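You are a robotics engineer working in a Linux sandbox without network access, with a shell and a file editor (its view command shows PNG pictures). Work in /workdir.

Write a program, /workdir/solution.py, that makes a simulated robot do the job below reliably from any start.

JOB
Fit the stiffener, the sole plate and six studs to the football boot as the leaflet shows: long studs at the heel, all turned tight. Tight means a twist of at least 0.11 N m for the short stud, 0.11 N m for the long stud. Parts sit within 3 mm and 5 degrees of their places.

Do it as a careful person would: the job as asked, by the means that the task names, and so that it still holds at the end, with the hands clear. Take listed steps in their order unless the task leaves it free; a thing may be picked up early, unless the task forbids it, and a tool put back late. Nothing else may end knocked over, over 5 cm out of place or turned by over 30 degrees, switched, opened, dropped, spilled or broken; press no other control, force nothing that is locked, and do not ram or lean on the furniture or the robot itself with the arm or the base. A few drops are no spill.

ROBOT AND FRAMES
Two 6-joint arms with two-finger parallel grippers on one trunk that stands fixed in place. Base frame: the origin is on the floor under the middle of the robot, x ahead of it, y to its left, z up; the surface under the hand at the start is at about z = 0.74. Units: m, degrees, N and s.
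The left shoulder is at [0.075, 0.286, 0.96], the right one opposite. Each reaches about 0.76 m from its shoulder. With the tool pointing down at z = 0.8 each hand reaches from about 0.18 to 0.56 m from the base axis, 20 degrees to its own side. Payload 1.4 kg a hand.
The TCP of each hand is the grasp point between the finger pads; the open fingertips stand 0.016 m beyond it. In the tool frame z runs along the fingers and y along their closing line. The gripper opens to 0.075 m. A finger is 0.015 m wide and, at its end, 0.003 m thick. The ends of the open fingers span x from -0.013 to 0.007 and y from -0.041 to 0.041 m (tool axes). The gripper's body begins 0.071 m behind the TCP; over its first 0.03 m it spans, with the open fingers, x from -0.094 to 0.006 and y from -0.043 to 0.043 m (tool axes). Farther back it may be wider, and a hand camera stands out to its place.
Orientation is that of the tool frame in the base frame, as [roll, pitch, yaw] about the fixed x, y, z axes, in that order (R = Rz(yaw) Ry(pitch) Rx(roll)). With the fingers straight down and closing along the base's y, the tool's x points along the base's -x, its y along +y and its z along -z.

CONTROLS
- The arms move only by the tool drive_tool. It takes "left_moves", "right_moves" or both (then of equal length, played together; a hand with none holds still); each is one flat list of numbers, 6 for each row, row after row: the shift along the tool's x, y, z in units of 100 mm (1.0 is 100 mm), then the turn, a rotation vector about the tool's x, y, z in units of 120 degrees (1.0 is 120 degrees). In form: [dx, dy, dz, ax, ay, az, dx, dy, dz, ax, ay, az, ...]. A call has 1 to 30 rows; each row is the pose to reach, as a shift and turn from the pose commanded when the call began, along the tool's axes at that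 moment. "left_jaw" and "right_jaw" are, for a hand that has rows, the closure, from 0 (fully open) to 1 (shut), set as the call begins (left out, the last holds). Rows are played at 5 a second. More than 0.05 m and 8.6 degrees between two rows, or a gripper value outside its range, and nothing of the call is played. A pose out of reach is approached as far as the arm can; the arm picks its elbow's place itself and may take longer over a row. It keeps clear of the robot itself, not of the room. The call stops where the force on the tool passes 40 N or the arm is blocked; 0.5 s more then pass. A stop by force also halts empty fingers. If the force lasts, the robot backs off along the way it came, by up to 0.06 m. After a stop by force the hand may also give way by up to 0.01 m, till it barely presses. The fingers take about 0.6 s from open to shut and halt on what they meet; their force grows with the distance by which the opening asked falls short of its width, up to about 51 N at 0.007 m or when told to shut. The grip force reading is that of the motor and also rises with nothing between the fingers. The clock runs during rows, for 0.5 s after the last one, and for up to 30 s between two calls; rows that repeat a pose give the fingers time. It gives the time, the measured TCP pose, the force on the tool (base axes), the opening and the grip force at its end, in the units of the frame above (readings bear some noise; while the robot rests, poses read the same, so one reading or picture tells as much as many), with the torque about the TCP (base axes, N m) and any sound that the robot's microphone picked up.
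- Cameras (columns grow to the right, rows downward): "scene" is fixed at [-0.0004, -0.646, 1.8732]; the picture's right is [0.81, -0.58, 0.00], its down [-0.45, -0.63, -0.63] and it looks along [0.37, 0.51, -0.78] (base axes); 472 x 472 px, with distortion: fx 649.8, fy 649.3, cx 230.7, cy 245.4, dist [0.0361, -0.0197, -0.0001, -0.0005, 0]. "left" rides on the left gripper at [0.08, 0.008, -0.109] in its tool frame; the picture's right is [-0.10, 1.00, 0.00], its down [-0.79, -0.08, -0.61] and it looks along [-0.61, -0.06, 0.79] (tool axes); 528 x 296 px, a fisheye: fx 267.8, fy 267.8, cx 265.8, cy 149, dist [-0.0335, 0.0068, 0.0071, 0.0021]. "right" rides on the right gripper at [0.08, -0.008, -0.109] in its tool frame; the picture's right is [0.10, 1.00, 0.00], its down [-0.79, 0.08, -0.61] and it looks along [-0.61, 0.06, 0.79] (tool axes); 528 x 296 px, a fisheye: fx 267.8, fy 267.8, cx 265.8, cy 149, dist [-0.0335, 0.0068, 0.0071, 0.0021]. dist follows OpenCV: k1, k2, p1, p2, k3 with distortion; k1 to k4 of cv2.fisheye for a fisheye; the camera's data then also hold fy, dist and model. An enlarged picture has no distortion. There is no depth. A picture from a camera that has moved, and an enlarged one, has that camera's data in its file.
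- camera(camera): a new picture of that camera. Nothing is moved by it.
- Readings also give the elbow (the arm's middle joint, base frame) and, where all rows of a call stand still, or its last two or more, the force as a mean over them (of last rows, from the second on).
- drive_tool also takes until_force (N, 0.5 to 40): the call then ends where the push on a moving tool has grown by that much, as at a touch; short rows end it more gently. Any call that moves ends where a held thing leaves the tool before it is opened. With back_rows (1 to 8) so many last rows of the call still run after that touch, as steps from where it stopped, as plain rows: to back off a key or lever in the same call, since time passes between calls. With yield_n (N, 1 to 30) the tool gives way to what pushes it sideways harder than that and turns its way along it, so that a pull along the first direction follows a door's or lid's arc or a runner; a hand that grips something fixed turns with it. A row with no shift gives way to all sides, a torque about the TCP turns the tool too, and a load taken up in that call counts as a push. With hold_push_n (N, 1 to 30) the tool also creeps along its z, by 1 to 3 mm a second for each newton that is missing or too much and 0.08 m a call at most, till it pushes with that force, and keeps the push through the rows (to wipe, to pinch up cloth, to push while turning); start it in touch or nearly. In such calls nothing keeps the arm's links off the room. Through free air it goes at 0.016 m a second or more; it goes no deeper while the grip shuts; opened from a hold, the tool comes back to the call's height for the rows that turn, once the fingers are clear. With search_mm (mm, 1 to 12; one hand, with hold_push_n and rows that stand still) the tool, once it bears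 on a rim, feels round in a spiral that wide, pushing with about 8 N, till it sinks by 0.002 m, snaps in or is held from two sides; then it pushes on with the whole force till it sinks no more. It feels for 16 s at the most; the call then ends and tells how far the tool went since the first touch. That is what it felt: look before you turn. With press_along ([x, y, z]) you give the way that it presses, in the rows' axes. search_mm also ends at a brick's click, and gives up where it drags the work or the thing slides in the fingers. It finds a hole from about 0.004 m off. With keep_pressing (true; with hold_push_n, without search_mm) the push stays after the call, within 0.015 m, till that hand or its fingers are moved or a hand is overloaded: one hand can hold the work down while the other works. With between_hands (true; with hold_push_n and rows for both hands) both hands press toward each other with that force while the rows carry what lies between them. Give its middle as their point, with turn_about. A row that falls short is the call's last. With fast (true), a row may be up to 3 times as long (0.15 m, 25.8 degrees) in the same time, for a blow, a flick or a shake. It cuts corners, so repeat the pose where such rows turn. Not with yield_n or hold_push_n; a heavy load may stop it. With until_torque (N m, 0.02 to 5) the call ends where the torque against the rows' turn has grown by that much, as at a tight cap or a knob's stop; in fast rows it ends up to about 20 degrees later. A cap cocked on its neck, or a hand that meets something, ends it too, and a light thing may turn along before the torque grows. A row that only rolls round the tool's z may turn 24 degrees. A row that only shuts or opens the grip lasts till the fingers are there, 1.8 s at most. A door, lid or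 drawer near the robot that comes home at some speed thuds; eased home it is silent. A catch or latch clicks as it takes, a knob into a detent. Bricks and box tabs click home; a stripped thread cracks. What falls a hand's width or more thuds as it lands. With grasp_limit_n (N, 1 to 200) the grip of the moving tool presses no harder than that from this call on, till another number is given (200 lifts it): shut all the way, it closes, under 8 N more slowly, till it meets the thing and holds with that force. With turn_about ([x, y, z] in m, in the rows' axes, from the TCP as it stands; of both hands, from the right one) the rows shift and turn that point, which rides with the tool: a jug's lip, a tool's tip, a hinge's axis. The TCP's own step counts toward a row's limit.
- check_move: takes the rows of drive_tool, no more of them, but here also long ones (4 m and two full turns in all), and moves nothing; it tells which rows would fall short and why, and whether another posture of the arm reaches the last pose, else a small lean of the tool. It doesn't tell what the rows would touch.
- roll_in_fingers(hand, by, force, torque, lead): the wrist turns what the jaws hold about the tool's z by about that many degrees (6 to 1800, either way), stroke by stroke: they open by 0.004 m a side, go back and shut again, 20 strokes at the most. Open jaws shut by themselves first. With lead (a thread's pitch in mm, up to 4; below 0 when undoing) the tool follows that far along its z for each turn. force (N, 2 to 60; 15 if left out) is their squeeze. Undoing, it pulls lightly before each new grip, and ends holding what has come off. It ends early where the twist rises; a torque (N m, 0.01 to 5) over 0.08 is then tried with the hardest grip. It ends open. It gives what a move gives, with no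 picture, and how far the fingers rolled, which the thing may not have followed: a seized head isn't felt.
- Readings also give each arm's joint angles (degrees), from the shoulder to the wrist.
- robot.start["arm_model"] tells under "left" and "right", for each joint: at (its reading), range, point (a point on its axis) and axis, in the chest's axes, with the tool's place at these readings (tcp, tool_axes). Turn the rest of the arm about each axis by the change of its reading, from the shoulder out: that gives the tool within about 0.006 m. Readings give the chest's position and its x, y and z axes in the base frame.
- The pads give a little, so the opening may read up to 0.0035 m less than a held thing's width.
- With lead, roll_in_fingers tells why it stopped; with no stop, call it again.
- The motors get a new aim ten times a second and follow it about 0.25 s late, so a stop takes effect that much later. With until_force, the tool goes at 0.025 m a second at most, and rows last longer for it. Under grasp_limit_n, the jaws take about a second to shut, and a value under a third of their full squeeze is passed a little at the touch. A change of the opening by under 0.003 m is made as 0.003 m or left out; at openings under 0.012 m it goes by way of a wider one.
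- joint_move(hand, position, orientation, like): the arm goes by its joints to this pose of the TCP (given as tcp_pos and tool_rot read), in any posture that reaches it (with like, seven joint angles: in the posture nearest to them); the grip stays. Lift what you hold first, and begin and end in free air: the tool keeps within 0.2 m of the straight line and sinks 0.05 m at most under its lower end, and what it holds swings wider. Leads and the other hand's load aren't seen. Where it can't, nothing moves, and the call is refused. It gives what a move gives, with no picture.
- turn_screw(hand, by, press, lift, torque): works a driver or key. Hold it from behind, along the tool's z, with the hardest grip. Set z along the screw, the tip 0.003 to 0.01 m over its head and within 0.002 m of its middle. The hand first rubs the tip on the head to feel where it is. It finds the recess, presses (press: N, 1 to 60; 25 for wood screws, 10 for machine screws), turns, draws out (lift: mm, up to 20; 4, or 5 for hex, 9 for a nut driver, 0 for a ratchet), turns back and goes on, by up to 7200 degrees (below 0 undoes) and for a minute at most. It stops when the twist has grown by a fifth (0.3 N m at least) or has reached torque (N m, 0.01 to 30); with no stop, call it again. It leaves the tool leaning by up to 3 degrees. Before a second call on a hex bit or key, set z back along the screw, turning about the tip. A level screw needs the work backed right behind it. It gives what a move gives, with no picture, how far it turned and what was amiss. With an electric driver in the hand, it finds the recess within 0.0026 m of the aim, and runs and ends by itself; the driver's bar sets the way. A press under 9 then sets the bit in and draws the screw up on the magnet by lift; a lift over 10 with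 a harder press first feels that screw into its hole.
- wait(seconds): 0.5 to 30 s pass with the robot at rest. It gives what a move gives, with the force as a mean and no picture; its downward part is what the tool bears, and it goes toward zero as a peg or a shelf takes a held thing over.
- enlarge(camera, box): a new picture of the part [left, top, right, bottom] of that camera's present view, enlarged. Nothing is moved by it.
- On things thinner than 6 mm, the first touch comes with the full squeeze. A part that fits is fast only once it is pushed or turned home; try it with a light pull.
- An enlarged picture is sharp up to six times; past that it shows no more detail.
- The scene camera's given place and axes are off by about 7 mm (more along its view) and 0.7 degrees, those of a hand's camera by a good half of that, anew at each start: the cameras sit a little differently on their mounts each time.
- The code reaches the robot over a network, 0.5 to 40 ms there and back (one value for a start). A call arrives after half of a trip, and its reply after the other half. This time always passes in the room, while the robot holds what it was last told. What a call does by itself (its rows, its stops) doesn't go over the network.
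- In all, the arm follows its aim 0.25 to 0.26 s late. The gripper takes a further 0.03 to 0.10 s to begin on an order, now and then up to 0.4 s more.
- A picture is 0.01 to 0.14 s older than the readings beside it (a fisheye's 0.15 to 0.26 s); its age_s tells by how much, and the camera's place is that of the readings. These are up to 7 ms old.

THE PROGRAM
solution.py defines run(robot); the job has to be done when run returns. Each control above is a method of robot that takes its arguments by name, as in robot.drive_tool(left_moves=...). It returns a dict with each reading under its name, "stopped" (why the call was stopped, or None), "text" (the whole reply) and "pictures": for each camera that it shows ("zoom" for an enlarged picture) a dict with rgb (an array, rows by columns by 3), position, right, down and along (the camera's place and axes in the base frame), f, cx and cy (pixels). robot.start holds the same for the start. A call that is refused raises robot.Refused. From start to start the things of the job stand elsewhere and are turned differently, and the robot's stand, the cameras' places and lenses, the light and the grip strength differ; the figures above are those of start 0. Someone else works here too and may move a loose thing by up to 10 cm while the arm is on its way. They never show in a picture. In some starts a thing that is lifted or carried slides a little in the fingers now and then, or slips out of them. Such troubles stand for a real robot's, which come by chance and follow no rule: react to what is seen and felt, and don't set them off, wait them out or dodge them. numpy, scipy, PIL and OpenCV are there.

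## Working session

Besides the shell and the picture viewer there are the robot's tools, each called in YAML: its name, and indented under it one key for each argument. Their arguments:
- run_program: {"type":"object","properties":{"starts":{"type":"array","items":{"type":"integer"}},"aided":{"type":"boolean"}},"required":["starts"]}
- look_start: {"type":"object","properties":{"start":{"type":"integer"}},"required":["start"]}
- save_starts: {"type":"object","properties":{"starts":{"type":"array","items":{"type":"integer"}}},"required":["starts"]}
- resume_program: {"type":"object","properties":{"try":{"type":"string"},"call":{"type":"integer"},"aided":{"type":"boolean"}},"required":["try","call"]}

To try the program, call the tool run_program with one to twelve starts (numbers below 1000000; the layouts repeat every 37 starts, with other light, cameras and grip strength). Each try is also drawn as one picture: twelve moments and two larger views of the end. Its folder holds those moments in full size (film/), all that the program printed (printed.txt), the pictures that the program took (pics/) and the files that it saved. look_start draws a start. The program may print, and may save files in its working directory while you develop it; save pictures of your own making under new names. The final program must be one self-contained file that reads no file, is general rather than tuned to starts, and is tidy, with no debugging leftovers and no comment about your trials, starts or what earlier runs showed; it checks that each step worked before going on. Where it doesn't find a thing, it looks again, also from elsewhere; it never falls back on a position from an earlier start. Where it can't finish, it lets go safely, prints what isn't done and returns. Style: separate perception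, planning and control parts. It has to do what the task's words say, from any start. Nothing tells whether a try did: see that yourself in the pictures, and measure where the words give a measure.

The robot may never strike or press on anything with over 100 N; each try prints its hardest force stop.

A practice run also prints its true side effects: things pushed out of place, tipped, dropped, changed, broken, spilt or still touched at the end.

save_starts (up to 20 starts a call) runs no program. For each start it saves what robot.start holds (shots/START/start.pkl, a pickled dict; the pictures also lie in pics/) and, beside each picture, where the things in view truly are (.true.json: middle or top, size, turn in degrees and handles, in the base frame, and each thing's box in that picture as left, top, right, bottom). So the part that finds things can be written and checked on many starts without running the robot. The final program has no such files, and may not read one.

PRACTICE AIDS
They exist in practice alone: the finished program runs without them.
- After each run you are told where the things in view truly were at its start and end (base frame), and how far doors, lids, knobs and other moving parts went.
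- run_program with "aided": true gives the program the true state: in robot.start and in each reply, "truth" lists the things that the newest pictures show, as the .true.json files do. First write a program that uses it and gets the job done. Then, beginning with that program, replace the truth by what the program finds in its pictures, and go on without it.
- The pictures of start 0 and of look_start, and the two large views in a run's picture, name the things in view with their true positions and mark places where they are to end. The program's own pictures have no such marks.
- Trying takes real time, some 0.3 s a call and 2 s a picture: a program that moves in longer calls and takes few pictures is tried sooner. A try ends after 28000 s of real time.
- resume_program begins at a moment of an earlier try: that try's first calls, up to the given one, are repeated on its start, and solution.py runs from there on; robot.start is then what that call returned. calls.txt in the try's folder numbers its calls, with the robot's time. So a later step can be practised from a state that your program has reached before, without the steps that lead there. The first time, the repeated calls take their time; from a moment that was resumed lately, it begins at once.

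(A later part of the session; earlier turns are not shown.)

```bash
cd /workdir && cat src/d_planning.py src/e_control.py
```

```text
# ====================================================================== planning
# Joints: base, shoulder, elbow, wrist pitch, wrist yaw, wrist roll.

UPPER_ARM, FOREARM, WRIST = 0.264, np.array([0.245, 0, 0.06]), 0.074
HAND = np.array([0.044, 0, 0.1663])
FLANGE_TO_TOOL = np.array([[0, 0, 1.0], [0, 1, 0], [-1, 0, 0]])
BASE = {"left": np.array([0.06, 0.3, 0.96]), "right": np.array([0.06, -0.3, 0.96])}
JOINT_AXES = (2, 1, 1, 1, 2, 2)
WRIST_RANGE = np.array([81, 81, 111])
CAMERA = np.array([0.08, 0, -0.109])
TRUNK_FRONT, TRUNK_TOP, COLUMN = 0.215, 0.9, 0.115  # how near the hand's camera may come to the robot itself
STIFFNESS = np.radians([80, 80, 80, 10, 10, 10])  # N m for each degree
CRUISE_Z = SOLE_Z + 0.068
RIB_GRIP_Z, LUG_GRIP_Z, STUD_GRIP_Z = 4.2 * MM, 6.9 * MM, 2.6 * MM
TURNING_GRIP_Z = 3.4 * MM
FIRST_TURN, STROKE = 30, 60
STUD_ORDER = (0, 2, 1, 3, 5, 4)
TIGHT = 2 * 0.11  # N m: twice what is asked, as the twist is read only roughly

Grasp = namedtuple("Grasp", "tool gap width")


class Trouble(Exception):
    """A step cannot go on as it is."""


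def attitude(heading, pitch):
    """The tool's axes with upright pads, the fingers leaning from straight down by pitch toward heading."""
    return rot_z(heading) @ rot_y(-pitch) @ np.diag([-1.0, 1, -1])


def corner_pose(place, heading, pitch):
    """The tool's pose that puts the fingertips' lowest corners to both sides of that place."""
    return pose(attitude(heading, pitch), place) @ shift(*-FINGER_CORNER)


def bearing(side, place):
    return np.degrees(np.arctan2(place[1] - BASE[side][1], place[0] - BASE[side][0]))


def links(side, q):
    """The frames of the six joints."""
    steps = [pose(rot_z(q[0]), BASE[side]), pose(rot_y(q[1]), (0.02, 0, 0)), pose(rot_y(q[2] - 90), (0, 0, UPPER_ARM)),
             pose(rot_y(q[3]), FOREARM), pose(rot_z(q[4]), (WRIST, 0, 0)), pose(rot_x(q[5]) @ FLANGE_TO_TOOL)]
    frames = [steps[0]]
    for step in steps[1:]:
        frames.append(frames[-1] @ step)
    return frames


def forward(side, q):
    return links(side, q)[-1] @ shift(*HAND)


def solve_joints(side, tool):
    """The joints for a pose of the tool, or None if it is too far."""
    wrist = carry(tool, -HAND) - BASE[side]
    base = np.degrees(np.arctan2(wrist[1], wrist[0]))
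    fingers = rot_z(-base) @ tool[:3, 2]
    dip, yaw = np.arctan2(-fingers[2], fingers[0]), np.degrees(np.arcsin(fingers[1]))
    out, up = np.hypot(*wrist[:2]) - 0.02 - WRIST * np.cos(dip), wrist[2] + WRIST * np.sin(dip)
    fore = norm(FOREARM)
    cosine = (out ** 2 + up ** 2 - UPPER_ARM ** 2 - fore ** 2) / (2 * UPPER_ARM * fore)
    if abs(cosine) > 1:
        return None
    bend = np.arccos(cosine)
    shoulder = np.degrees(np.arctan2(out, up) - np.arctan2(fore * np.sin(bend), UPPER_ARM + fore * cosine))
    elbow = np.degrees(bend + np.arctan2(FOREARM[2], FOREARM[0]))
    rest = (rot_z(base) @ rot_y(np.degrees(dip)) @ rot_z(yaw)).T @ tool[:3, :3] @ FLANGE_TO_TOOL.T
    return np.array([base, shoulder, elbow, np.degrees(dip) - shoulder - elbow + 90, yaw,
                     np.degrees(np.arctan2(rest[2, 1], rest[1, 1]))])


def ease_at(side, tool):
    """About how many degrees the arm has to spare before a joint's limit, a nearly straight elbow or the trunk."""
    q = solve_joints(side, tool)
    if q is None:
        return -np.inf
    camera = carry(tool, CAMERA)
    room = min(max(camera[0] - TRUNK_FRONT, camera[2] - TRUNK_TOP), norm((camera - BASE[side])[:2]) - COLUMN)
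    return min((q[2] - 42) / 2, 162 - q[2], q[1] + 60, *(WRIST_RANGE - np.abs(q[3:])), room / (4 * MM))


def levers(side, q, point):
    """How far a point of the tool goes for one degree of each joint, as columns."""
    frames = links(side, q)
    place = carry(frames[-1], HAND + point)
    return np.radians([np.cross(frame[:3, k], place - frame[:3, 3]) for frame, k in zip(frames, JOINT_AXES)]).T


def weight_torques(side, q):
    """What the arm's own weight does at each joint, in N m."""
    frames = links(side, q)
    at = [frame[:3, 3] for frame in frames]
    masses = [(1.3, (at[1] + at[2]) / 2, 1), (1.0, (at[2] + at[3]) / 2, 2), (0.45, 0.3 * at[3] + 0.7 * at[4], 3),
              (0.4, carry(frames[5], [0, 0, 0.03]), 4), (0.6, carry(frames[5], [0.025, 0, 0.08]), 5)]
    axes = [frame[:3, k] for frame, k in zip(frames, JOINT_AXES)]
    moments = [sum(mass * (centre - at[j]) for mass, centre, link in masses if link >= j) for j in range(6)]
    return np.array([9.81 * (moment[0] * axis[1] - moment[1] * axis[0]) for moment, axis in zip(moments, axes)])


class Calibration:
    """Tells the true pose of a hand and its camera from the motors' readings.

    The unknowns are the joints' zeros, their sag under weight, their play, the camera's seat on the
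    hand and the place of the boot, which stands still and serves as the target.
    """

    EXPECTED = np.r_[np.zeros(6), 0.08, 0.04, 0.08, 0.3, 0.5, 0.5, 0.13, 0.01, 0.01, 0.06, 0.18, 0.16, np.zeros(10)]
    SPREAD = np.r_[np.full(6, 2.0), 0.02, 0.02, 0.05, 0.2, 0.3, 0.1, 0.06, 0.01, 0.01, 0.06, 0.1, 0.1,
                   4, 4, 4, 0.4, 0.4, 0.4, 30, 30, 2.5, 5]

    def __init__(self, side, mount):
        self.side, self.given_mount = side, mount
        self.values = self.EXPECTED.copy()
        self.first_boot, self.fingers, self.records = None, None, []

    def error(self, load, slack, values=None):
        values = self.values if values is None else values
        return values[:6] + values[6:12] * load - values[12:18] * slack

    @property
    def play(self):
        return np.maximum(self.values[12:18], 0.02)

    def readings_for(self, true):
        return true - self.error(weight_torques(self.side, true - self.values[:6]), 0.0)

    def mount(self, values=None):
        values = self.values if values is None else values
        return self.given_mount @ from_twist(np.r_[values[18:21] * MM, np.radians(values[21:24])])

    def boot(self, values=None):
        values = self.values if values is None else values
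        return self.first_boot @ level(values[24:27] * MM, values[27])

    @staticmethod
    def _whitener(sighting, millimetres, degrees):
        spread = np.linalg.inv(sighting.information + np.eye(6))
        return np.linalg.cholesky(np.linalg.inv(
            spread + np.diag(np.r_[[millimetres * MM] * 3, [np.radians(degrees)] * 3] ** 2))).T

    def add_fingers(self, sighting):
        self.fingers = (inverse(sighting.pose), self._whitener(sighting, 0.15, 1.0))
        self.solve()

    def add_boot(self, q, load, slack, sighting):
        if self.first_boot is None:
            seen = forward(self.side, q + self.error(load, slack)) @ self.mount() @ sighting.pose
            self.first_boot = level([*seen[:2, 3], SOLE_Z], yaw_of(seen))
        self.records.append((q, load, slack, inverse(sighting.pose), self._whitener(sighting, 0.4, 0.1)))
        self.solve()

    def _misfit(self, values):
        seat = inverse(self.mount(values))
        parts = [(values - self.EXPECTED) / self.SPREAD]
        if self.fingers:
            parts.append(self.fingers[1] @ to_twist(self.fingers[0] @ seat))
        for q, load, slack, unseen, whitener in self.records:
            tool = forward(self.side, q + self.error(load, slack, values))
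            parts.append(whitener @ to_twist(unseen @ seat @ inverse(tool) @ self.boot(values)))
        return np.concatenate(parts)

    def solve(self):
        self.values = least_squares(self._misfit, self.values, loss="soft_l1", f_scale=2.0, x_scale=self.SPREAD,
                                    max_nfev=12).x


def corner_of(tool):
    return carry(tool, FINGER_CORNER)


def heading_of(tool):
    return np.degrees(np.arctan2(-tool[0, 1], tool[1, 1]))


def pitch_of(tool):
    fingers = rot_z(-heading_of(tool)) @ tool[:3, 2]
    return np.degrees(np.arctan2(fingers[0], -fingers[2]))


def polar(side, tool):
    """Bearing, distance and height of the fingertips, and the hand's swing from the bearing and its pitch."""
    place = corner_of(tool)
    angle = bearing(side, place)
    return np.array([angle, norm((place - BASE[side])[:2]), place[2], wrap(heading_of(tool) - angle), pitch_of(tool)])


def within_reach(side, angle, distance, z, swing, pitch, spare=0.0):
    """The pose with these polar figures, but nearer to the arm's base or farther from it if it has to be."""
    tools = [corner_pose([*(BASE[side] + rot_z(angle) @ [distance + change, 0, 0])[:2], z], angle + swing, pitch)
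             for change in sorted(np.arange(-25, 11) * 0.01, key=abs) if distance + change > 0.1]
    easy = next((tool for tool in tools if ease_at(side, tool) >= spare), None)
    return max(tools, key=partial(ease_at, side)) if easy is None else easy


def route(side, start, goal):
    """Poses that lead from start to goal: up, across above everything on the table, and down."""
    def climb(tool):
        angle, distance, z, swing, pitch = polar(side, tool)
        spare = min(0.0, ease_at(side, tool))
        heights = np.linspace(z, CRUISE_Z, 2 + int((CRUISE_Z - z) / 0.03))[1:] if z < CRUISE_Z else []
        return [tool] + [within_reach(side, angle, distance, height, swing, pitch, spare) for height in heights]

    up, down = climb(start), climb(goal)
    first, last = polar(side, up[-1]), polar(side, down[-1])
    count = int(np.abs((last - first) / [8, 0.06, 0.06, 15, 15]).max()) + 1
    across = [within_reach(side, *figures) for figures in np.linspace(first, last, count + 1)[1:-1]]
    return up[1:] + across + down[::-1]


def backed_off(side, tool, height):
    """The pose from which the shoulder alone lowers the fingertips by that much to this pose."""
    q = solve_joints(side, tool)
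    if q is None:
        return shift(z=height) @ tool
    return forward(side, q + np.eye(6)[1] * height / levers(side, q, FINGER_CORNER)[2, 1])


def level_as(goal, tool, point, degrees):
    """The goal, but leaning about the point as the tool does if that is within so many degrees of it."""
    turn = tool[:3, :3] @ goal[:3, :3].T
    lean = turn @ rot_z(-yaw_of(turn))
    centre = carry(goal, point)
    return goal if tilt_of(lean) > degrees else pose(lean, centre) @ shift(*-centre) @ goal


def is_seated(offset):
    """Whether a flat part, that far off its seat, lies in it."""
    return (norm(offset[:2, 3]) < 1.8 * MM and offset[2, 3] < 1.0 * MM and abs(yaw_of(offset)) < 1.8
            and tilt_of(offset) < 2.5)


def balls_at(tool, gap):
    balls = hand_balls(gap)
    return carry(tool, balls[:, :3]), balls[:, 3]


def room_beside_boot(tool, gap, boot):
    """How far the hand keeps from the boot, its stand and the leaflet behind them."""
    centres, radii = balls_at(tool, gap)
    local = carry(inverse(boot), centres)
    return min((np.linalg.norm(np.maximum(np.abs(local - middle) - half, 0), axis=1) - radii).min()
               for middle, half in BOOT_BOXES)


def room_between(tool, other, gap=0.075):
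    (centres, radii), (others, other_radii) = balls_at(tool, gap), balls_at(other, gap)
    return (np.linalg.norm(centres[:, None] - others, axis=2) - radii[:, None] - other_radii).min()


def looking_pose(mount, target, heading, elevation, distance, slant):
    """The pose from which the camera sees the target that many degrees (slant) off the fingers' direction."""
    axes = attitude(heading, 90 - elevation - slant)
    eye = target - distance * rot_z(heading) @ rot_y(elevation)[:, 0]
    return pose(axes, eye - axes @ mount[:3, 3])


def overlook(side, mount, target, distance):
    """A pose that shows the target from well above, clear of the fingers."""
    tools = [looking_pose(mount, target, bearing(side, target), elevation, distance * share, 18)
             for share in (1, 0.8) for elevation in (*range(64, 25, -4), 70, 76, 82)]
    return max(tools, key=lambda tool: min(6, ease_at(side, tool)))


def watching_pose(side, mount, target, heading, elevation, others):
    """The nearest pose from which to watch the target along about that heading, clear of the other hand's poses."""
    for distance in np.arange(0.22, 0.46, 0.02):
        for turn, rise, slant in product((0, 10, -10), (0, -5), (20, 27, 36)):
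            tool = looking_pose(mount, target, heading + turn, elevation + rise, distance, slant)
            if (ease_at(side, tool) > 5 and balls_at(tool, 0.075)[0][:, 2].min() > SOLE_Z + 0.04
                    and min(room_between(tool, other) for other in others) > 0.04):
                return tool
    raise Trouble("the %s camera finds no place to watch from" % side)


def rib_grasp(side, part, boot):
    """How to take the stiffener by its rib so as to lay it in the pocket, or None.

    The jaws may be askew: the light part turns to lie flat between them as they shut.
    """
    for skew in range(0, 31, 5):
        gap, options = 0.034 + 0.0005 * skew, []
        for sign, flip, ahead, pitch in product({-1, 1} if skew else {0}, (0, 180), (-0.016, 0, 0.016), (38, 42, 46)):
            grip = corner_pose([ahead, 0, RIB_GRIP_Z], 0, pitch)
            tool = part @ pose(rot_z(flip)) @ level([ahead, 0, 0], sign * skew) @ shift(-ahead) @ grip
            spare = min(ease_at(side, tool), ease_at(side, boot @ shift(*(POCKET + 0.02 * UP)) @ grip),
                        (room_beside_boot(tool, gap, boot) - 0.012) / MM)
            if spare >= 2:
                options.append((min(spare, 12) - abs(ahead) * 150 - 0.2 * pitch, tool))
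        if options:
            return Grasp(max(options, key=lambda option: option[0])[1], gap, RIB_WIDTH)
    return None


def raking_poses(side, part):
    """Two poses between which the shut fingertips draw one end of the stiffener toward the arm."""
    end = min((carry(part, [x, 0, 5 * MM]) for x in (-0.026, 0.026)), key=lambda p: norm(p - BASE[side]))
    outward = rot_z(bearing(side, end))[:, 0]
    for pitch, roll in ((44, 0), (48, 0), (52, 30), (56, 30)):
        axes = attitude(bearing(side, end), pitch) @ rot_z(roll)
        tools = [pose(axes, end + way * outward) @ shift(*-FINGER_CORNER) for way in (0.022, -0.04)]
        if ease_at(side, tools[0]) > (2 if pitch < 56 else -3):
            return tools
    raise Trouble("the stiffener lies out of reach")


def lug_grip(lug, heading, pitch):
    """The tool in the plate's frame as it holds a lug: by its ends if the heading is across the plate."""
    return corner_pose([POCKET[0], lug * LUG_OFFSET, LUG_GRIP_Z], heading, pitch)


def lug_grasp(side, part, boot):
    """How to take the plate by the ends of the lug that will lie nearer to the arm, or None."""
    lug = np.sign(carry(inverse(boot), BASE[side])[1])

    def spare(grip):
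        return min(10, ease_at(side, part @ grip), ease_at(side, boot @ shift(z=0.03) @ grip))

    grip = max((lug_grip(lug, -lug * 90, pitch) for pitch in (30, 35, 40)), key=spare)
    return Grasp(part @ grip, LUG_LENGTH + 0.018, LUG_LENGTH) if spare(grip) >= 0 else None


def plate_shift(side, part, boot):
    """How to take a plate that lies awkwardly, and the pose in which to let it go at a better place."""
< truncated lines 326-436 >
...f):
        return (self.lag[1] - self.lag[-1]) / 2

    @property
    def load(self):
        return weight_torques(self.side, self.q) - STIFFNESS * (self.aim - self.q - self.rest)

    @property
    def joints(self):
        return self.q + self.calibration.error(self.load, self.slack)

    @property
    def tool(self):
        return forward(self.side, self.joints)

    @property
    def camera(self):
        return self.tool @ self.calibration.mount()

    @property
    def boot(self):
        return self.calibration.boot()

    @property
    def holds(self):
        return self.shut and self.gap > 2 * MM

    def joints_for(self, tool):
        if ease_at(self.side, tool) < -5:
            raise Trouble("a pose is out of reach of the %s arm" % self.side)
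        return solve_joints(self.side, tool)

    # ---- moves

    def play(self, aims, gap=None, **options):
        """Sends aims for the joints as rows, 30 to a call."""
        for first in range(0, len(aims), 30):
            back = inverse(forward(self.side, self.aim))
            twists = np.array([to_twist(back @ forward(self.side, q)) for q in aims[first:first + 30]])
            options[self.side + "_moves"] = np.c_[twists[:, :3] * 10, np.degrees(twists[:, 3:]) / 120].ravel().tolist()
            if gap is not None:
                options[self.side + "_jaw"], self.shut = float(np.clip(1 - gap / 0.075, 0, 1)), gap == 0
            self._take(self.robot.drive_tool(**options))
            self.aim = np.array(aims[first:first + 30][-1], float)
            cause = self.reply["stopped"] or ("out of reach" if "out of reach" in self.reply["text"] else None)
            if cause or self.adrift:
                self.anchor()
            if cause:
                self.partner._take(self.reply)
                self.partner.anchor()
                raise Stopped("the %s arm was stopped (%s)" % (self.side, cause))

    def anchor(self):
        """Aims the arm at the place where it is; after a stop of either arm its aim is not known."""
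        self.aim, self.adrift = self.q.copy(), False
        tool = forward(self.side, self.aim)
        try:
            self._take(self.robot.joint_move(
                hand=self.side, position=tool[:3, 3].tolist(), like=self.reply[self.side + "_joint angles"],
                orientation=Rotation.from_matrix(tool[:3, :3]).as_euler("xyz", degrees=True).tolist()))
        except self.robot.Refused:
            self.adrift = True

    def rows(self, aims, pace=1.0):
        """Rows from the present aim through these aims, as long as the pace allows."""
        result, last = [], self.aim
        for aim in aims:
            count = 1
            while True:
                between = np.linspace(last, aim, count + 1)
                frames = [forward(self.side, q) for q in between]
                steps = np.array([to_twist(inverse(a) @ b) for a, b in zip(frames, frames[1:])])
                excess = max(np.linalg.norm(steps[:, :3], axis=1).max() / (0.045 * pace),
                             np.degrees(np.linalg.norm(steps[:, 3:], axis=1).max()) / (8 * pace))
                if excess <= 1:
                    break
                count = max(count + 1, int(count * excess))
            result += list(between[1:])
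            last = aim
        return result

    def led(self, way):
        """Aims that lead the joints along a way by as much as play and friction hold them back."""
        aims, last, side = [], self.joints, self.slack
        for q in way:
            share = np.clip((q - last) / 0.3, -1, 1)
            side = np.where(np.abs(share) > 0.3, np.sign(share), side)
            drive = np.where(self.LOOSE & (np.abs(share) < 0.5), 0.5 * side, share)
            aims.append(self.calibration.readings_for(q) + self.calibration.play * side + self.rest
                        + drive * self.friction)
            last = q
        return aims

    def move(self, *tools, pace=1.0, gap=None, hold=3, **options):
        """Goes through the poses, straight in the joints from one to the next."""
        self.move_joints([self.joints_for(tool) for tool in tools], pace, gap, hold, **options)

    def move_joints(self, way, pace=1.0, gap=None, hold=3, **options):
        travel = way[-1] - (way[-2] if len(way) > 1 else self.joints)
        aims = self.rows(self.led(way), pace)
        self.play(aims + aims[-1:] * hold, gap, **options)
        for j in np.nonzero(np.abs(travel) > 2.5)[0]:
            lag = self.lag[int(np.sign(travel[j]))]
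            lag[j] += 0.25 * np.clip(self.aim[j] - self.q[j] - lag[j], -0.5, 0.5)

    def travel(self, goal, pace=1.0, gap=None):
        self.move(*route(self.side, self.tool, goal), pace=pace, gap=gap)

    def at_ease(self, slack=None):
        """Offsets of the aim that leave each joint well within its friction, and its play taken up."""
        return self.rest + 0.5 * self.LOOSE * self.friction * (self.slack if slack is None else slack)

    def relax(self):
        self.play(self.rows([self.q + self.at_ease()]) + [self.q + self.at_ease()] * 2)

    def nudge(self, change):
        """Moves joints by less than their friction would let them, with one short kick each.

        The base is drawn along slowly instead, as the heavy arm would coast on through its play.
        """
        before, change = self.joints, np.clip(change, -1.0, 1.0)
        sign = np.sign(change)
        slack = np.where(sign, sign, self.slack)
        start = self.q + self.calibration.play * (slack - self.slack)
        kick = np.where(sign > 0, self.kick[1], self.kick[-1])
        peak = np.where(sign, start + sign * kick + change / 0.6, start + self.at_ease())
        after = start + change + self.at_ease(slack)
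        drawn = np.linspace(self.q[0] + 0.6 * sign[0] * kick[0], start[0] + change[0] + sign[0] * kick[0],
                            2 + int(abs(start[0] + change[0] - self.q[0]) / 0.12)) if sign[0] else []
        peak[0] = after[0] = drawn[0] if sign[0] else self.aim[0]
        rows = self.rows([peak, after], 1.05)
        if len(rows) > 2 and np.count_nonzero(change) > 1:
            first = np.where(np.arange(6) == np.argmax(np.abs(peak - self.aim) * [1, 2, 1, 0.5, 0.5, 0.1]), change, 0)
            self.nudge(first)
            return self.nudge(change - first)
        if sign[0]:
            rows += [np.r_[base, after[1:]] for base in [*drawn[1:], drawn[-1], drawn[-1]]]
            after[0] = drawn[-1] - 0.4 * sign[0] * kick[0]
        self.play(rows + [after] * 2)
        went = (self.joints - before) * sign
        for j in np.nonzero(change)[0]:
            kick, short = self.kick[int(sign[j])], abs(change[j]) - went[j]
            stuck = went[j] < min(0.04, 0.4 * abs(change[j]))
            kick[j] = np.clip(kick[j] + ((0.1 if j else 0.03) + 0.5 * short if stuck else np.clip(0.5 * short, -0.3, 0.3)),
                              0.1, 3.4)

    def correction(self, goal, point, within, height, degrees):
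        """The change of the joints that is still due before the tool is at the goal.

        Small misses are left to the base, the wrist's pitch and, for the height, the shoulder.
        """
        tool, q = self.tool, self.joints
        slope = levers(self.side, q, point)
        if np.degrees(norm(to_twist(inverse(tool) @ goal)[3:])) > degrees:
            change = self.joints_for(goal) - q
            return np.where(np.abs(change) > [0.03, 0.06, 0.08, 0.1, 0.15, 0.15], change, 0)
        change = np.zeros(6)
        change[[0, 1, 3]] = np.linalg.solve(slope[:, [0, 1, 3]], carry(goal, point) - carry(tool, point))
        effect = np.linalg.norm(slope * change, axis=0) / MM
        return np.where(effect > [within, height, 0, within, 0, 0], change, 0)

    def settle(self, goal, point=FINGER_CORNER, within=0.5, height=0.8, degrees=1.5, tries=12):
        """Brings a point of the tool to its place in the goal pose, within so many mm across and in height."""
        for _ in range(tries):
            change = self.correction(goal, point, within, height, degrees)
            if not change.any():
                return True
            if np.abs(change).max() > 2.0:
                self.move_joints([self.joints + change], pace=0.3)
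            else:
                self.nudge(change)
        return False

    def pushing(self, q, newtons):
        """What the aims must lie beyond the joints for the fingertips to push down with that force."""
        return -newtons * np.degrees(levers(self.side, q, FINGER_CORNER)[2]) / STIFFNESS

    def lower(self, depth):
        """Lets the fingertips down by the shoulder alone, or up if the depth is negative."""
        start = self.q + self.at_ease()
        turn = -depth / levers(self.side, self.q, FINGER_CORNER)[2, 1]
        slip = np.sign(depth) * (self.friction[1] + 0.15)
        aims = [start + np.eye(6)[1] * (slip + part) for part in np.linspace(0, turn, 4)]
        self.play(self.rows(aims) + aims[-1:] * 3)

    def press(self, newtons):
        """Pushes straight down on what the fingers hold against."""
        aim = self.q + self.at_ease() + self.pushing(self.q, newtons) + np.eye(6)[1] * self.friction[1]
        self.play(self.rows([aim], 0.3) + [aim] * 3)

    def swing(self, tool, place, first, last, newtons=0.0, wait=0, gap=None, **options):
        """Takes the hand through that pose, turned from first to last about the upright through the place."""
        angles = np.linspace(first, last, 1 + max(1, int(np.ceil(abs(last - first) / 7))))[1:]
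        way = [self.joints_for(level(place, angle) @ shift(*-place) @ tool) for angle in angles]
        aims = [aim + self.pushing(q, newtons) for aim, q in zip(self.led(way), way)]
        self.play([self.aim] * wait + self.rows(aims) + aims[-1:] * 2, gap, **options)

    @property
    def twist(self):
        """The torque on the tool about the upright, with the joints' friction in it."""
        return self.reply[self.side + "_moment"][2]

    def withdraw(self, gap, height):
        """Lets go and lifts the hand."""
        self.relax()
        self.grip(gap)
        self.move(backed_off(self.side, self.tool, height), pace=0.4)

    def grip(self, gap, newtons=None, rows=3):
        options = {} if newtons is None else {"grasp_limit_n": newtons}
        self.play([self.aim] * rows, gap, **options)

    # ---- pictures

    def picture(self):
        return View(self.robot.camera(camera=self.side)["pictures"][self.side])

    def close_up(self, points, margin=8 * MM):
        """An enlarged picture of these places."""
        points = carry(inverse(self.camera), points)
        pixels = self.lens.pixels(points)
        border = margin / MM * self.lens.pixels_per_mm(points).max()
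        low, high = pixels.min(0) - border, pixels.max(0) + border
        half = np.clip((high - low) / 2, 44, self.lens.size / 2)
        middle = np.clip((low + high) / 2, half, self.lens.size - half)
        box = [int(v) for v in np.r_[middle - half, middle + half]]
        return View(self.robot.enlarge(camera=self.side, box=box)["pictures"]["zoom"])

    def close_ups(self, thing, frame, margin=8 * MM):
        """Enlarged pictures of a thing: a long one in two halves."""
        points = thing.outline
        halves = [points[points[:, 0] < 0.02], points[points[:, 0] > -0.02]] if thing.marks else [points]
        return [self.close_up(carry(frame, half), margin) for half in halves]

    def blockers(self, solids=()):
        """The gripper and these bodies of the base frame, in the camera's frame."""
        seat, back = inverse(self.calibration.mount()), inverse(self.camera)
        return [solid.moved(seat) for solid in gripper_solids(self.gap)] + [solid.moved(back) for solid in solids]

    def locate(self, views, model, guess, spread, reach_mm=0, turn=0, solids=(), flat=True):
        """Fits a thing near the guessed pose; the sighting's pose is in the base frame.

        It is first sought in its own plane if it is flat, else across the line of sight.
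        """
        camera, blockers = self.camera, self.blockers(solids)
        frame = inverse(camera) @ guess
        if reach_mm:
            frame = (slide(views, frame, model, blockers, reach_mm, turn) if flat
                     else slide_across(views, frame, model, blockers, reach_mm))
        wide = (7, 5, 4) if reach_mm >= 15 else ()
        sighting = align(views, frame, model, blockers, spread, wide + (3, 2, 1.3, 0.8, 0.6))
        return sighting._replace(pose=camera @ sighting.pose)


class Wrench:
    """A hand that turns a standing stud by its flats, in strokes that end at the heading low."""

    def __init__(self, arm, pitch, low, heading):
        self.arm, self.pitch, self.low, self.heading = arm, pitch, low, heading
        self.idle, self.snug, self.offset = [], False, np.zeros(3)

    def turn(self, place, heading, **options):
        try:
            self.arm.swing(corner_pose(place, 0, self.pitch), place, self.heading, heading, **options)
            self.heading = heading
        except Stopped:
            self.heading = heading_of(self.arm.tool)
            raise

    @property
    def twist(self):
        """The twist on the stud: what the arm reads beyond the friction of the idle strokes."""
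        return self.arm.twist - (np.median(self.idle) if self.idle else 0.15)

    def stroke(self, place, wary):
        """One stroke, with a light grip till the stud is snug; tells whether it is tight."""
        if not self.snug:
            try:
                self.turn(place, self.low, wait=6, gap=0, grasp_limit_n=12, **({"until_torque": 0.1} if wary else {}))
                self.snug = self.twist > 0.1
                if not self.snug:
                    self.idle.append(self.arm.twist)
            except Stopped as e:
                log(e)
                self.snug = True
            state(self.arm, "turned", place)
        return self.snug and self.tighten(place)

    def tighten(self, place):
        """Goes on in small steps with the hardest grip."""
        self.arm.grip(0, 200, rows=6)
        if abs(self.arm.gap - STUD_FLATS) > 2.5 * MM:
            raise Trouble("the fingers have lost the stud")
        twists = []
        while self.heading > self.low - 3:
            self.turn(place, self.heading - 3)
            twists.append(self.twist)
            state(self.arm, "step %.2f" % twists[-1], place)
            if len(twists) > 1 and min(twists[-2:]) > 0.8 * TIGHT and np.mean(twists[-2:]) > TIGHT:
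                return True
        self.snug = len(twists) < 8 or max(twists[-3:]) > 0.06
        self.arm.relax()
        return False

    def go_back(self, place):
        """Opens and turns back to the next pair of flats, making up for the miss of the time before."""
        self.turn(place + self.offset, self.heading + STROKE, wait=2, gap=0.03)
        state(self.arm, "back", place)
        self.offset = np.clip(self.offset + 0.6 * (place - corner_of(self.arm.tool)), -5 * MM, 5 * MM)
```

```bash
cd /workdir && sed -n 318,383p src/d_planning.py && sed -n 1,60p src/e_control.py
```

```text
        return min(10, ease_at(side, part @ grip), ease_at(side, boot @ shift(z=0.03) @ grip))

    grip = max((lug_grip(lug, -lug * 90, pitch) for pitch in (30, 35, 40)), key=spare)
    return Grasp(part @ grip, LUG_LENGTH + 0.018, LUG_LENGTH) if spare(grip) >= 0 else None


def plate_shift(side, part, boot):
    """How to take a plate that lies awkwardly, and the pose in which to let it go at a better place."""
    place, options = [*(BASE[side][:2] + [0.38, 0.03]), part[2, 3]], []
    for lug, heading, pitch, share in product((-1, 1), (0, 90, 180, 270), (20, 30, 42), (0, 0.3, 0.6)):
        grip = lug_grip(lug, heading, pitch)
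        left_over = share * wrap(yaw_of(part) - yaw_of(boot))
        target = level(place, yaw_of(boot) + left_over) @ grip
        spare = min(8, ease_at(side, part @ grip), ease_at(side, target),
                    (room_beside_boot(part @ grip, 0.058, boot) - 0.008) / MM)
        width = LUG_LENGTH if heading % 180 else LUG_THICKNESS
        options.append((spare - 0.05 * abs(left_over) + 10 * width, Grasp(part @ grip, width + 0.018, width), target))
    return max(options, key=lambda option: option[0])[1:]


def stud_hover(side, place, boot):
    """A pose above a stud in the block from which the camera sees it closely."""
    def merit(swing):
        tool = corner_pose(place + 0.03 * UP, bearing(side, place) + swing, 38)
        return min(5, ease_at(side, tool), (room_beside_boot(tool, 0.034, boot) - 0.008) / MM) - 0.02 * abs(swing)

    swing = max(range(-90, 91, 15), key=merit)
    return backed_off(side, corner_pose(place, bearing(side, place) + swing, 38), 0.05)


def stud_grasp(side, stud, pitch, boot):
    """The ease of taking a standing stud by two flats with that pitch, and the best heading for it."""
    place = carry(stud, [0, 0, STUD_GRIP_Z])
    ahead = bearing(side, place)
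    options = []
    for swing in wrap(yaw_of(stud) - ahead, 60) + np.array([-120, -60, 0, 60, 120]):
        tool = corner_pose(place, ahead + swing, pitch)
        options.append((min(8, ease_at(side, tool), (room_beside_boot(tool, 0.032, boot) - 0.008) / MM)
                        - 0.04 * abs(swing), ahead + swing))
    return max(options)


def sweep(side, place, pitch, span):
    """The ease and the lowest heading of the easiest turn of that span round a standing stud."""
    headings = round(bearing(side, place)) + np.arange(-60, 61, 5)
    eases = [ease_at(side, corner_pose(place, heading, pitch)) for heading in headings]
    count = span // 5 + 1
    return max((min(eases[k:k + count]), headings[k]) for k in range(len(headings) - count + 1))


def stud_transfer(side, stud, seat, boot):
    """The pitch, the heading in the block and the heading on the boot with which to move a stud."""
    options = []
    for pitch in (35, 40, 45, 50):
        taking, heading = stud_grasp(side, stud, pitch, boot)
        setting, low = sweep(side, seat[:3, 3], pitch, FIRST_TURN)
        options.append((min(taking, setting) - 0.1 * abs(pitch - 39), pitch, heading, low + FIRST_TURN))
    return max(options)[1:]


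def stroke_plan(side, place):
    """The pitch and the lowest heading for the strokes that turn a stud."""
    options = {pitch: sweep(side, place, pitch, STROKE + 10) for pitch in (35, 40, 45)}
    pitch = max(options, key=lambda pitch: min(10, options[pitch][0]) - 0.1 * pitch)
    return pitch, options[pitch][1]



# ====================================================================== control

class Stopped(Trouble):
    """The robot ended a move early."""


class Arm:
    """One arm with its camera. Poses are true ones, as far as the calibration knows.

    The joints are springs with dry friction, so the arm keeps its own aim for each joint and sends that as rows.
    """

    LOOSE = np.array([1, 0, 0, 0, 1, 1])  # joints whose play no weight takes up

    def __init__(self, robot, side):
        self.robot, self.side, self.partner = robot, side, None
        self.slack, self.q = np.zeros(6), None
        picture = robot.start["pictures"][side]
        self.lens = View(picture)
        left, _, right = np.linalg.svd(np.array([picture["right"], picture["down"], picture["along"]]).T)
        camera = pose(left @ right, picture["position"])
        self.calibration = Calibration(side, inverse(self._read_pose(robot.start)) @ camera)
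        self._take(robot.start)
        self.aim, self.adrift, self.shut = self.q.copy(), False, False
        self.lag = {1: np.array([0.3, 1.0, 0.7, 0.9, 0.65, 0.6]), -1: -np.array([0.3, 1.4, 1.2, 0.9, 0.65, 0.6])}
        self.kick = {1: np.array([0.42, 2.0, 1.0, 1.5, 1.1, 1.0]), -1: np.array([0.42, 2.3, 1.9, 1.5, 1.1, 1.0])}

    # ---- readings

    def _read_pose(self, reply):
        rotation = Rotation.from_euler("xyz", reply[self.side + "_tool_rot"], degrees=True).as_matrix()
        return pose(rotation, reply[self.side + "_tcp_pos"])

    def _take(self, reply):
        """Reads the joints, refined by the tool's place, which is told more finely than they are."""
        angles = np.array(reply[self.side + "_joint angles"])[[0, 1, 3, 4, 5, 6]] - [0, 0, 0, 0, 90, 0]
        q = angles * ([-1, 1, 1, 1, 1, -1] if self.side == "left" else [1, 1, 1, 1, -1, 1])
        slope = levers(self.side, q, np.zeros(3))
        miss = np.array(reply[self.side + "_tcp_pos"]) - forward(self.side, q)[:3, 3]
        q = q + slope.T @ np.linalg.solve(slope @ slope.T + 1e-6 * np.eye(3), miss)
        if self.q is not None:
            self.slack = np.clip(self.slack + (q - self.q) / self.calibration.play, -1, 1)
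        self.q, self.gap, self.reply = q, reply[self.side + "_finger_gap"], reply

    @property
    def rest(self):
        """How far the aim lies from a joint that no spring pulls."""
        return (self.lag[1] + self.lag[-1]) / 2

    @property
    def friction(self):
        return (self.lag[1] - self.lag[-1]) / 2

    @property
    def load(self):
        return weight_torques(self.side, self.q) - STIFFNESS * (self.aim - self.q - self.rest)

    @property
```

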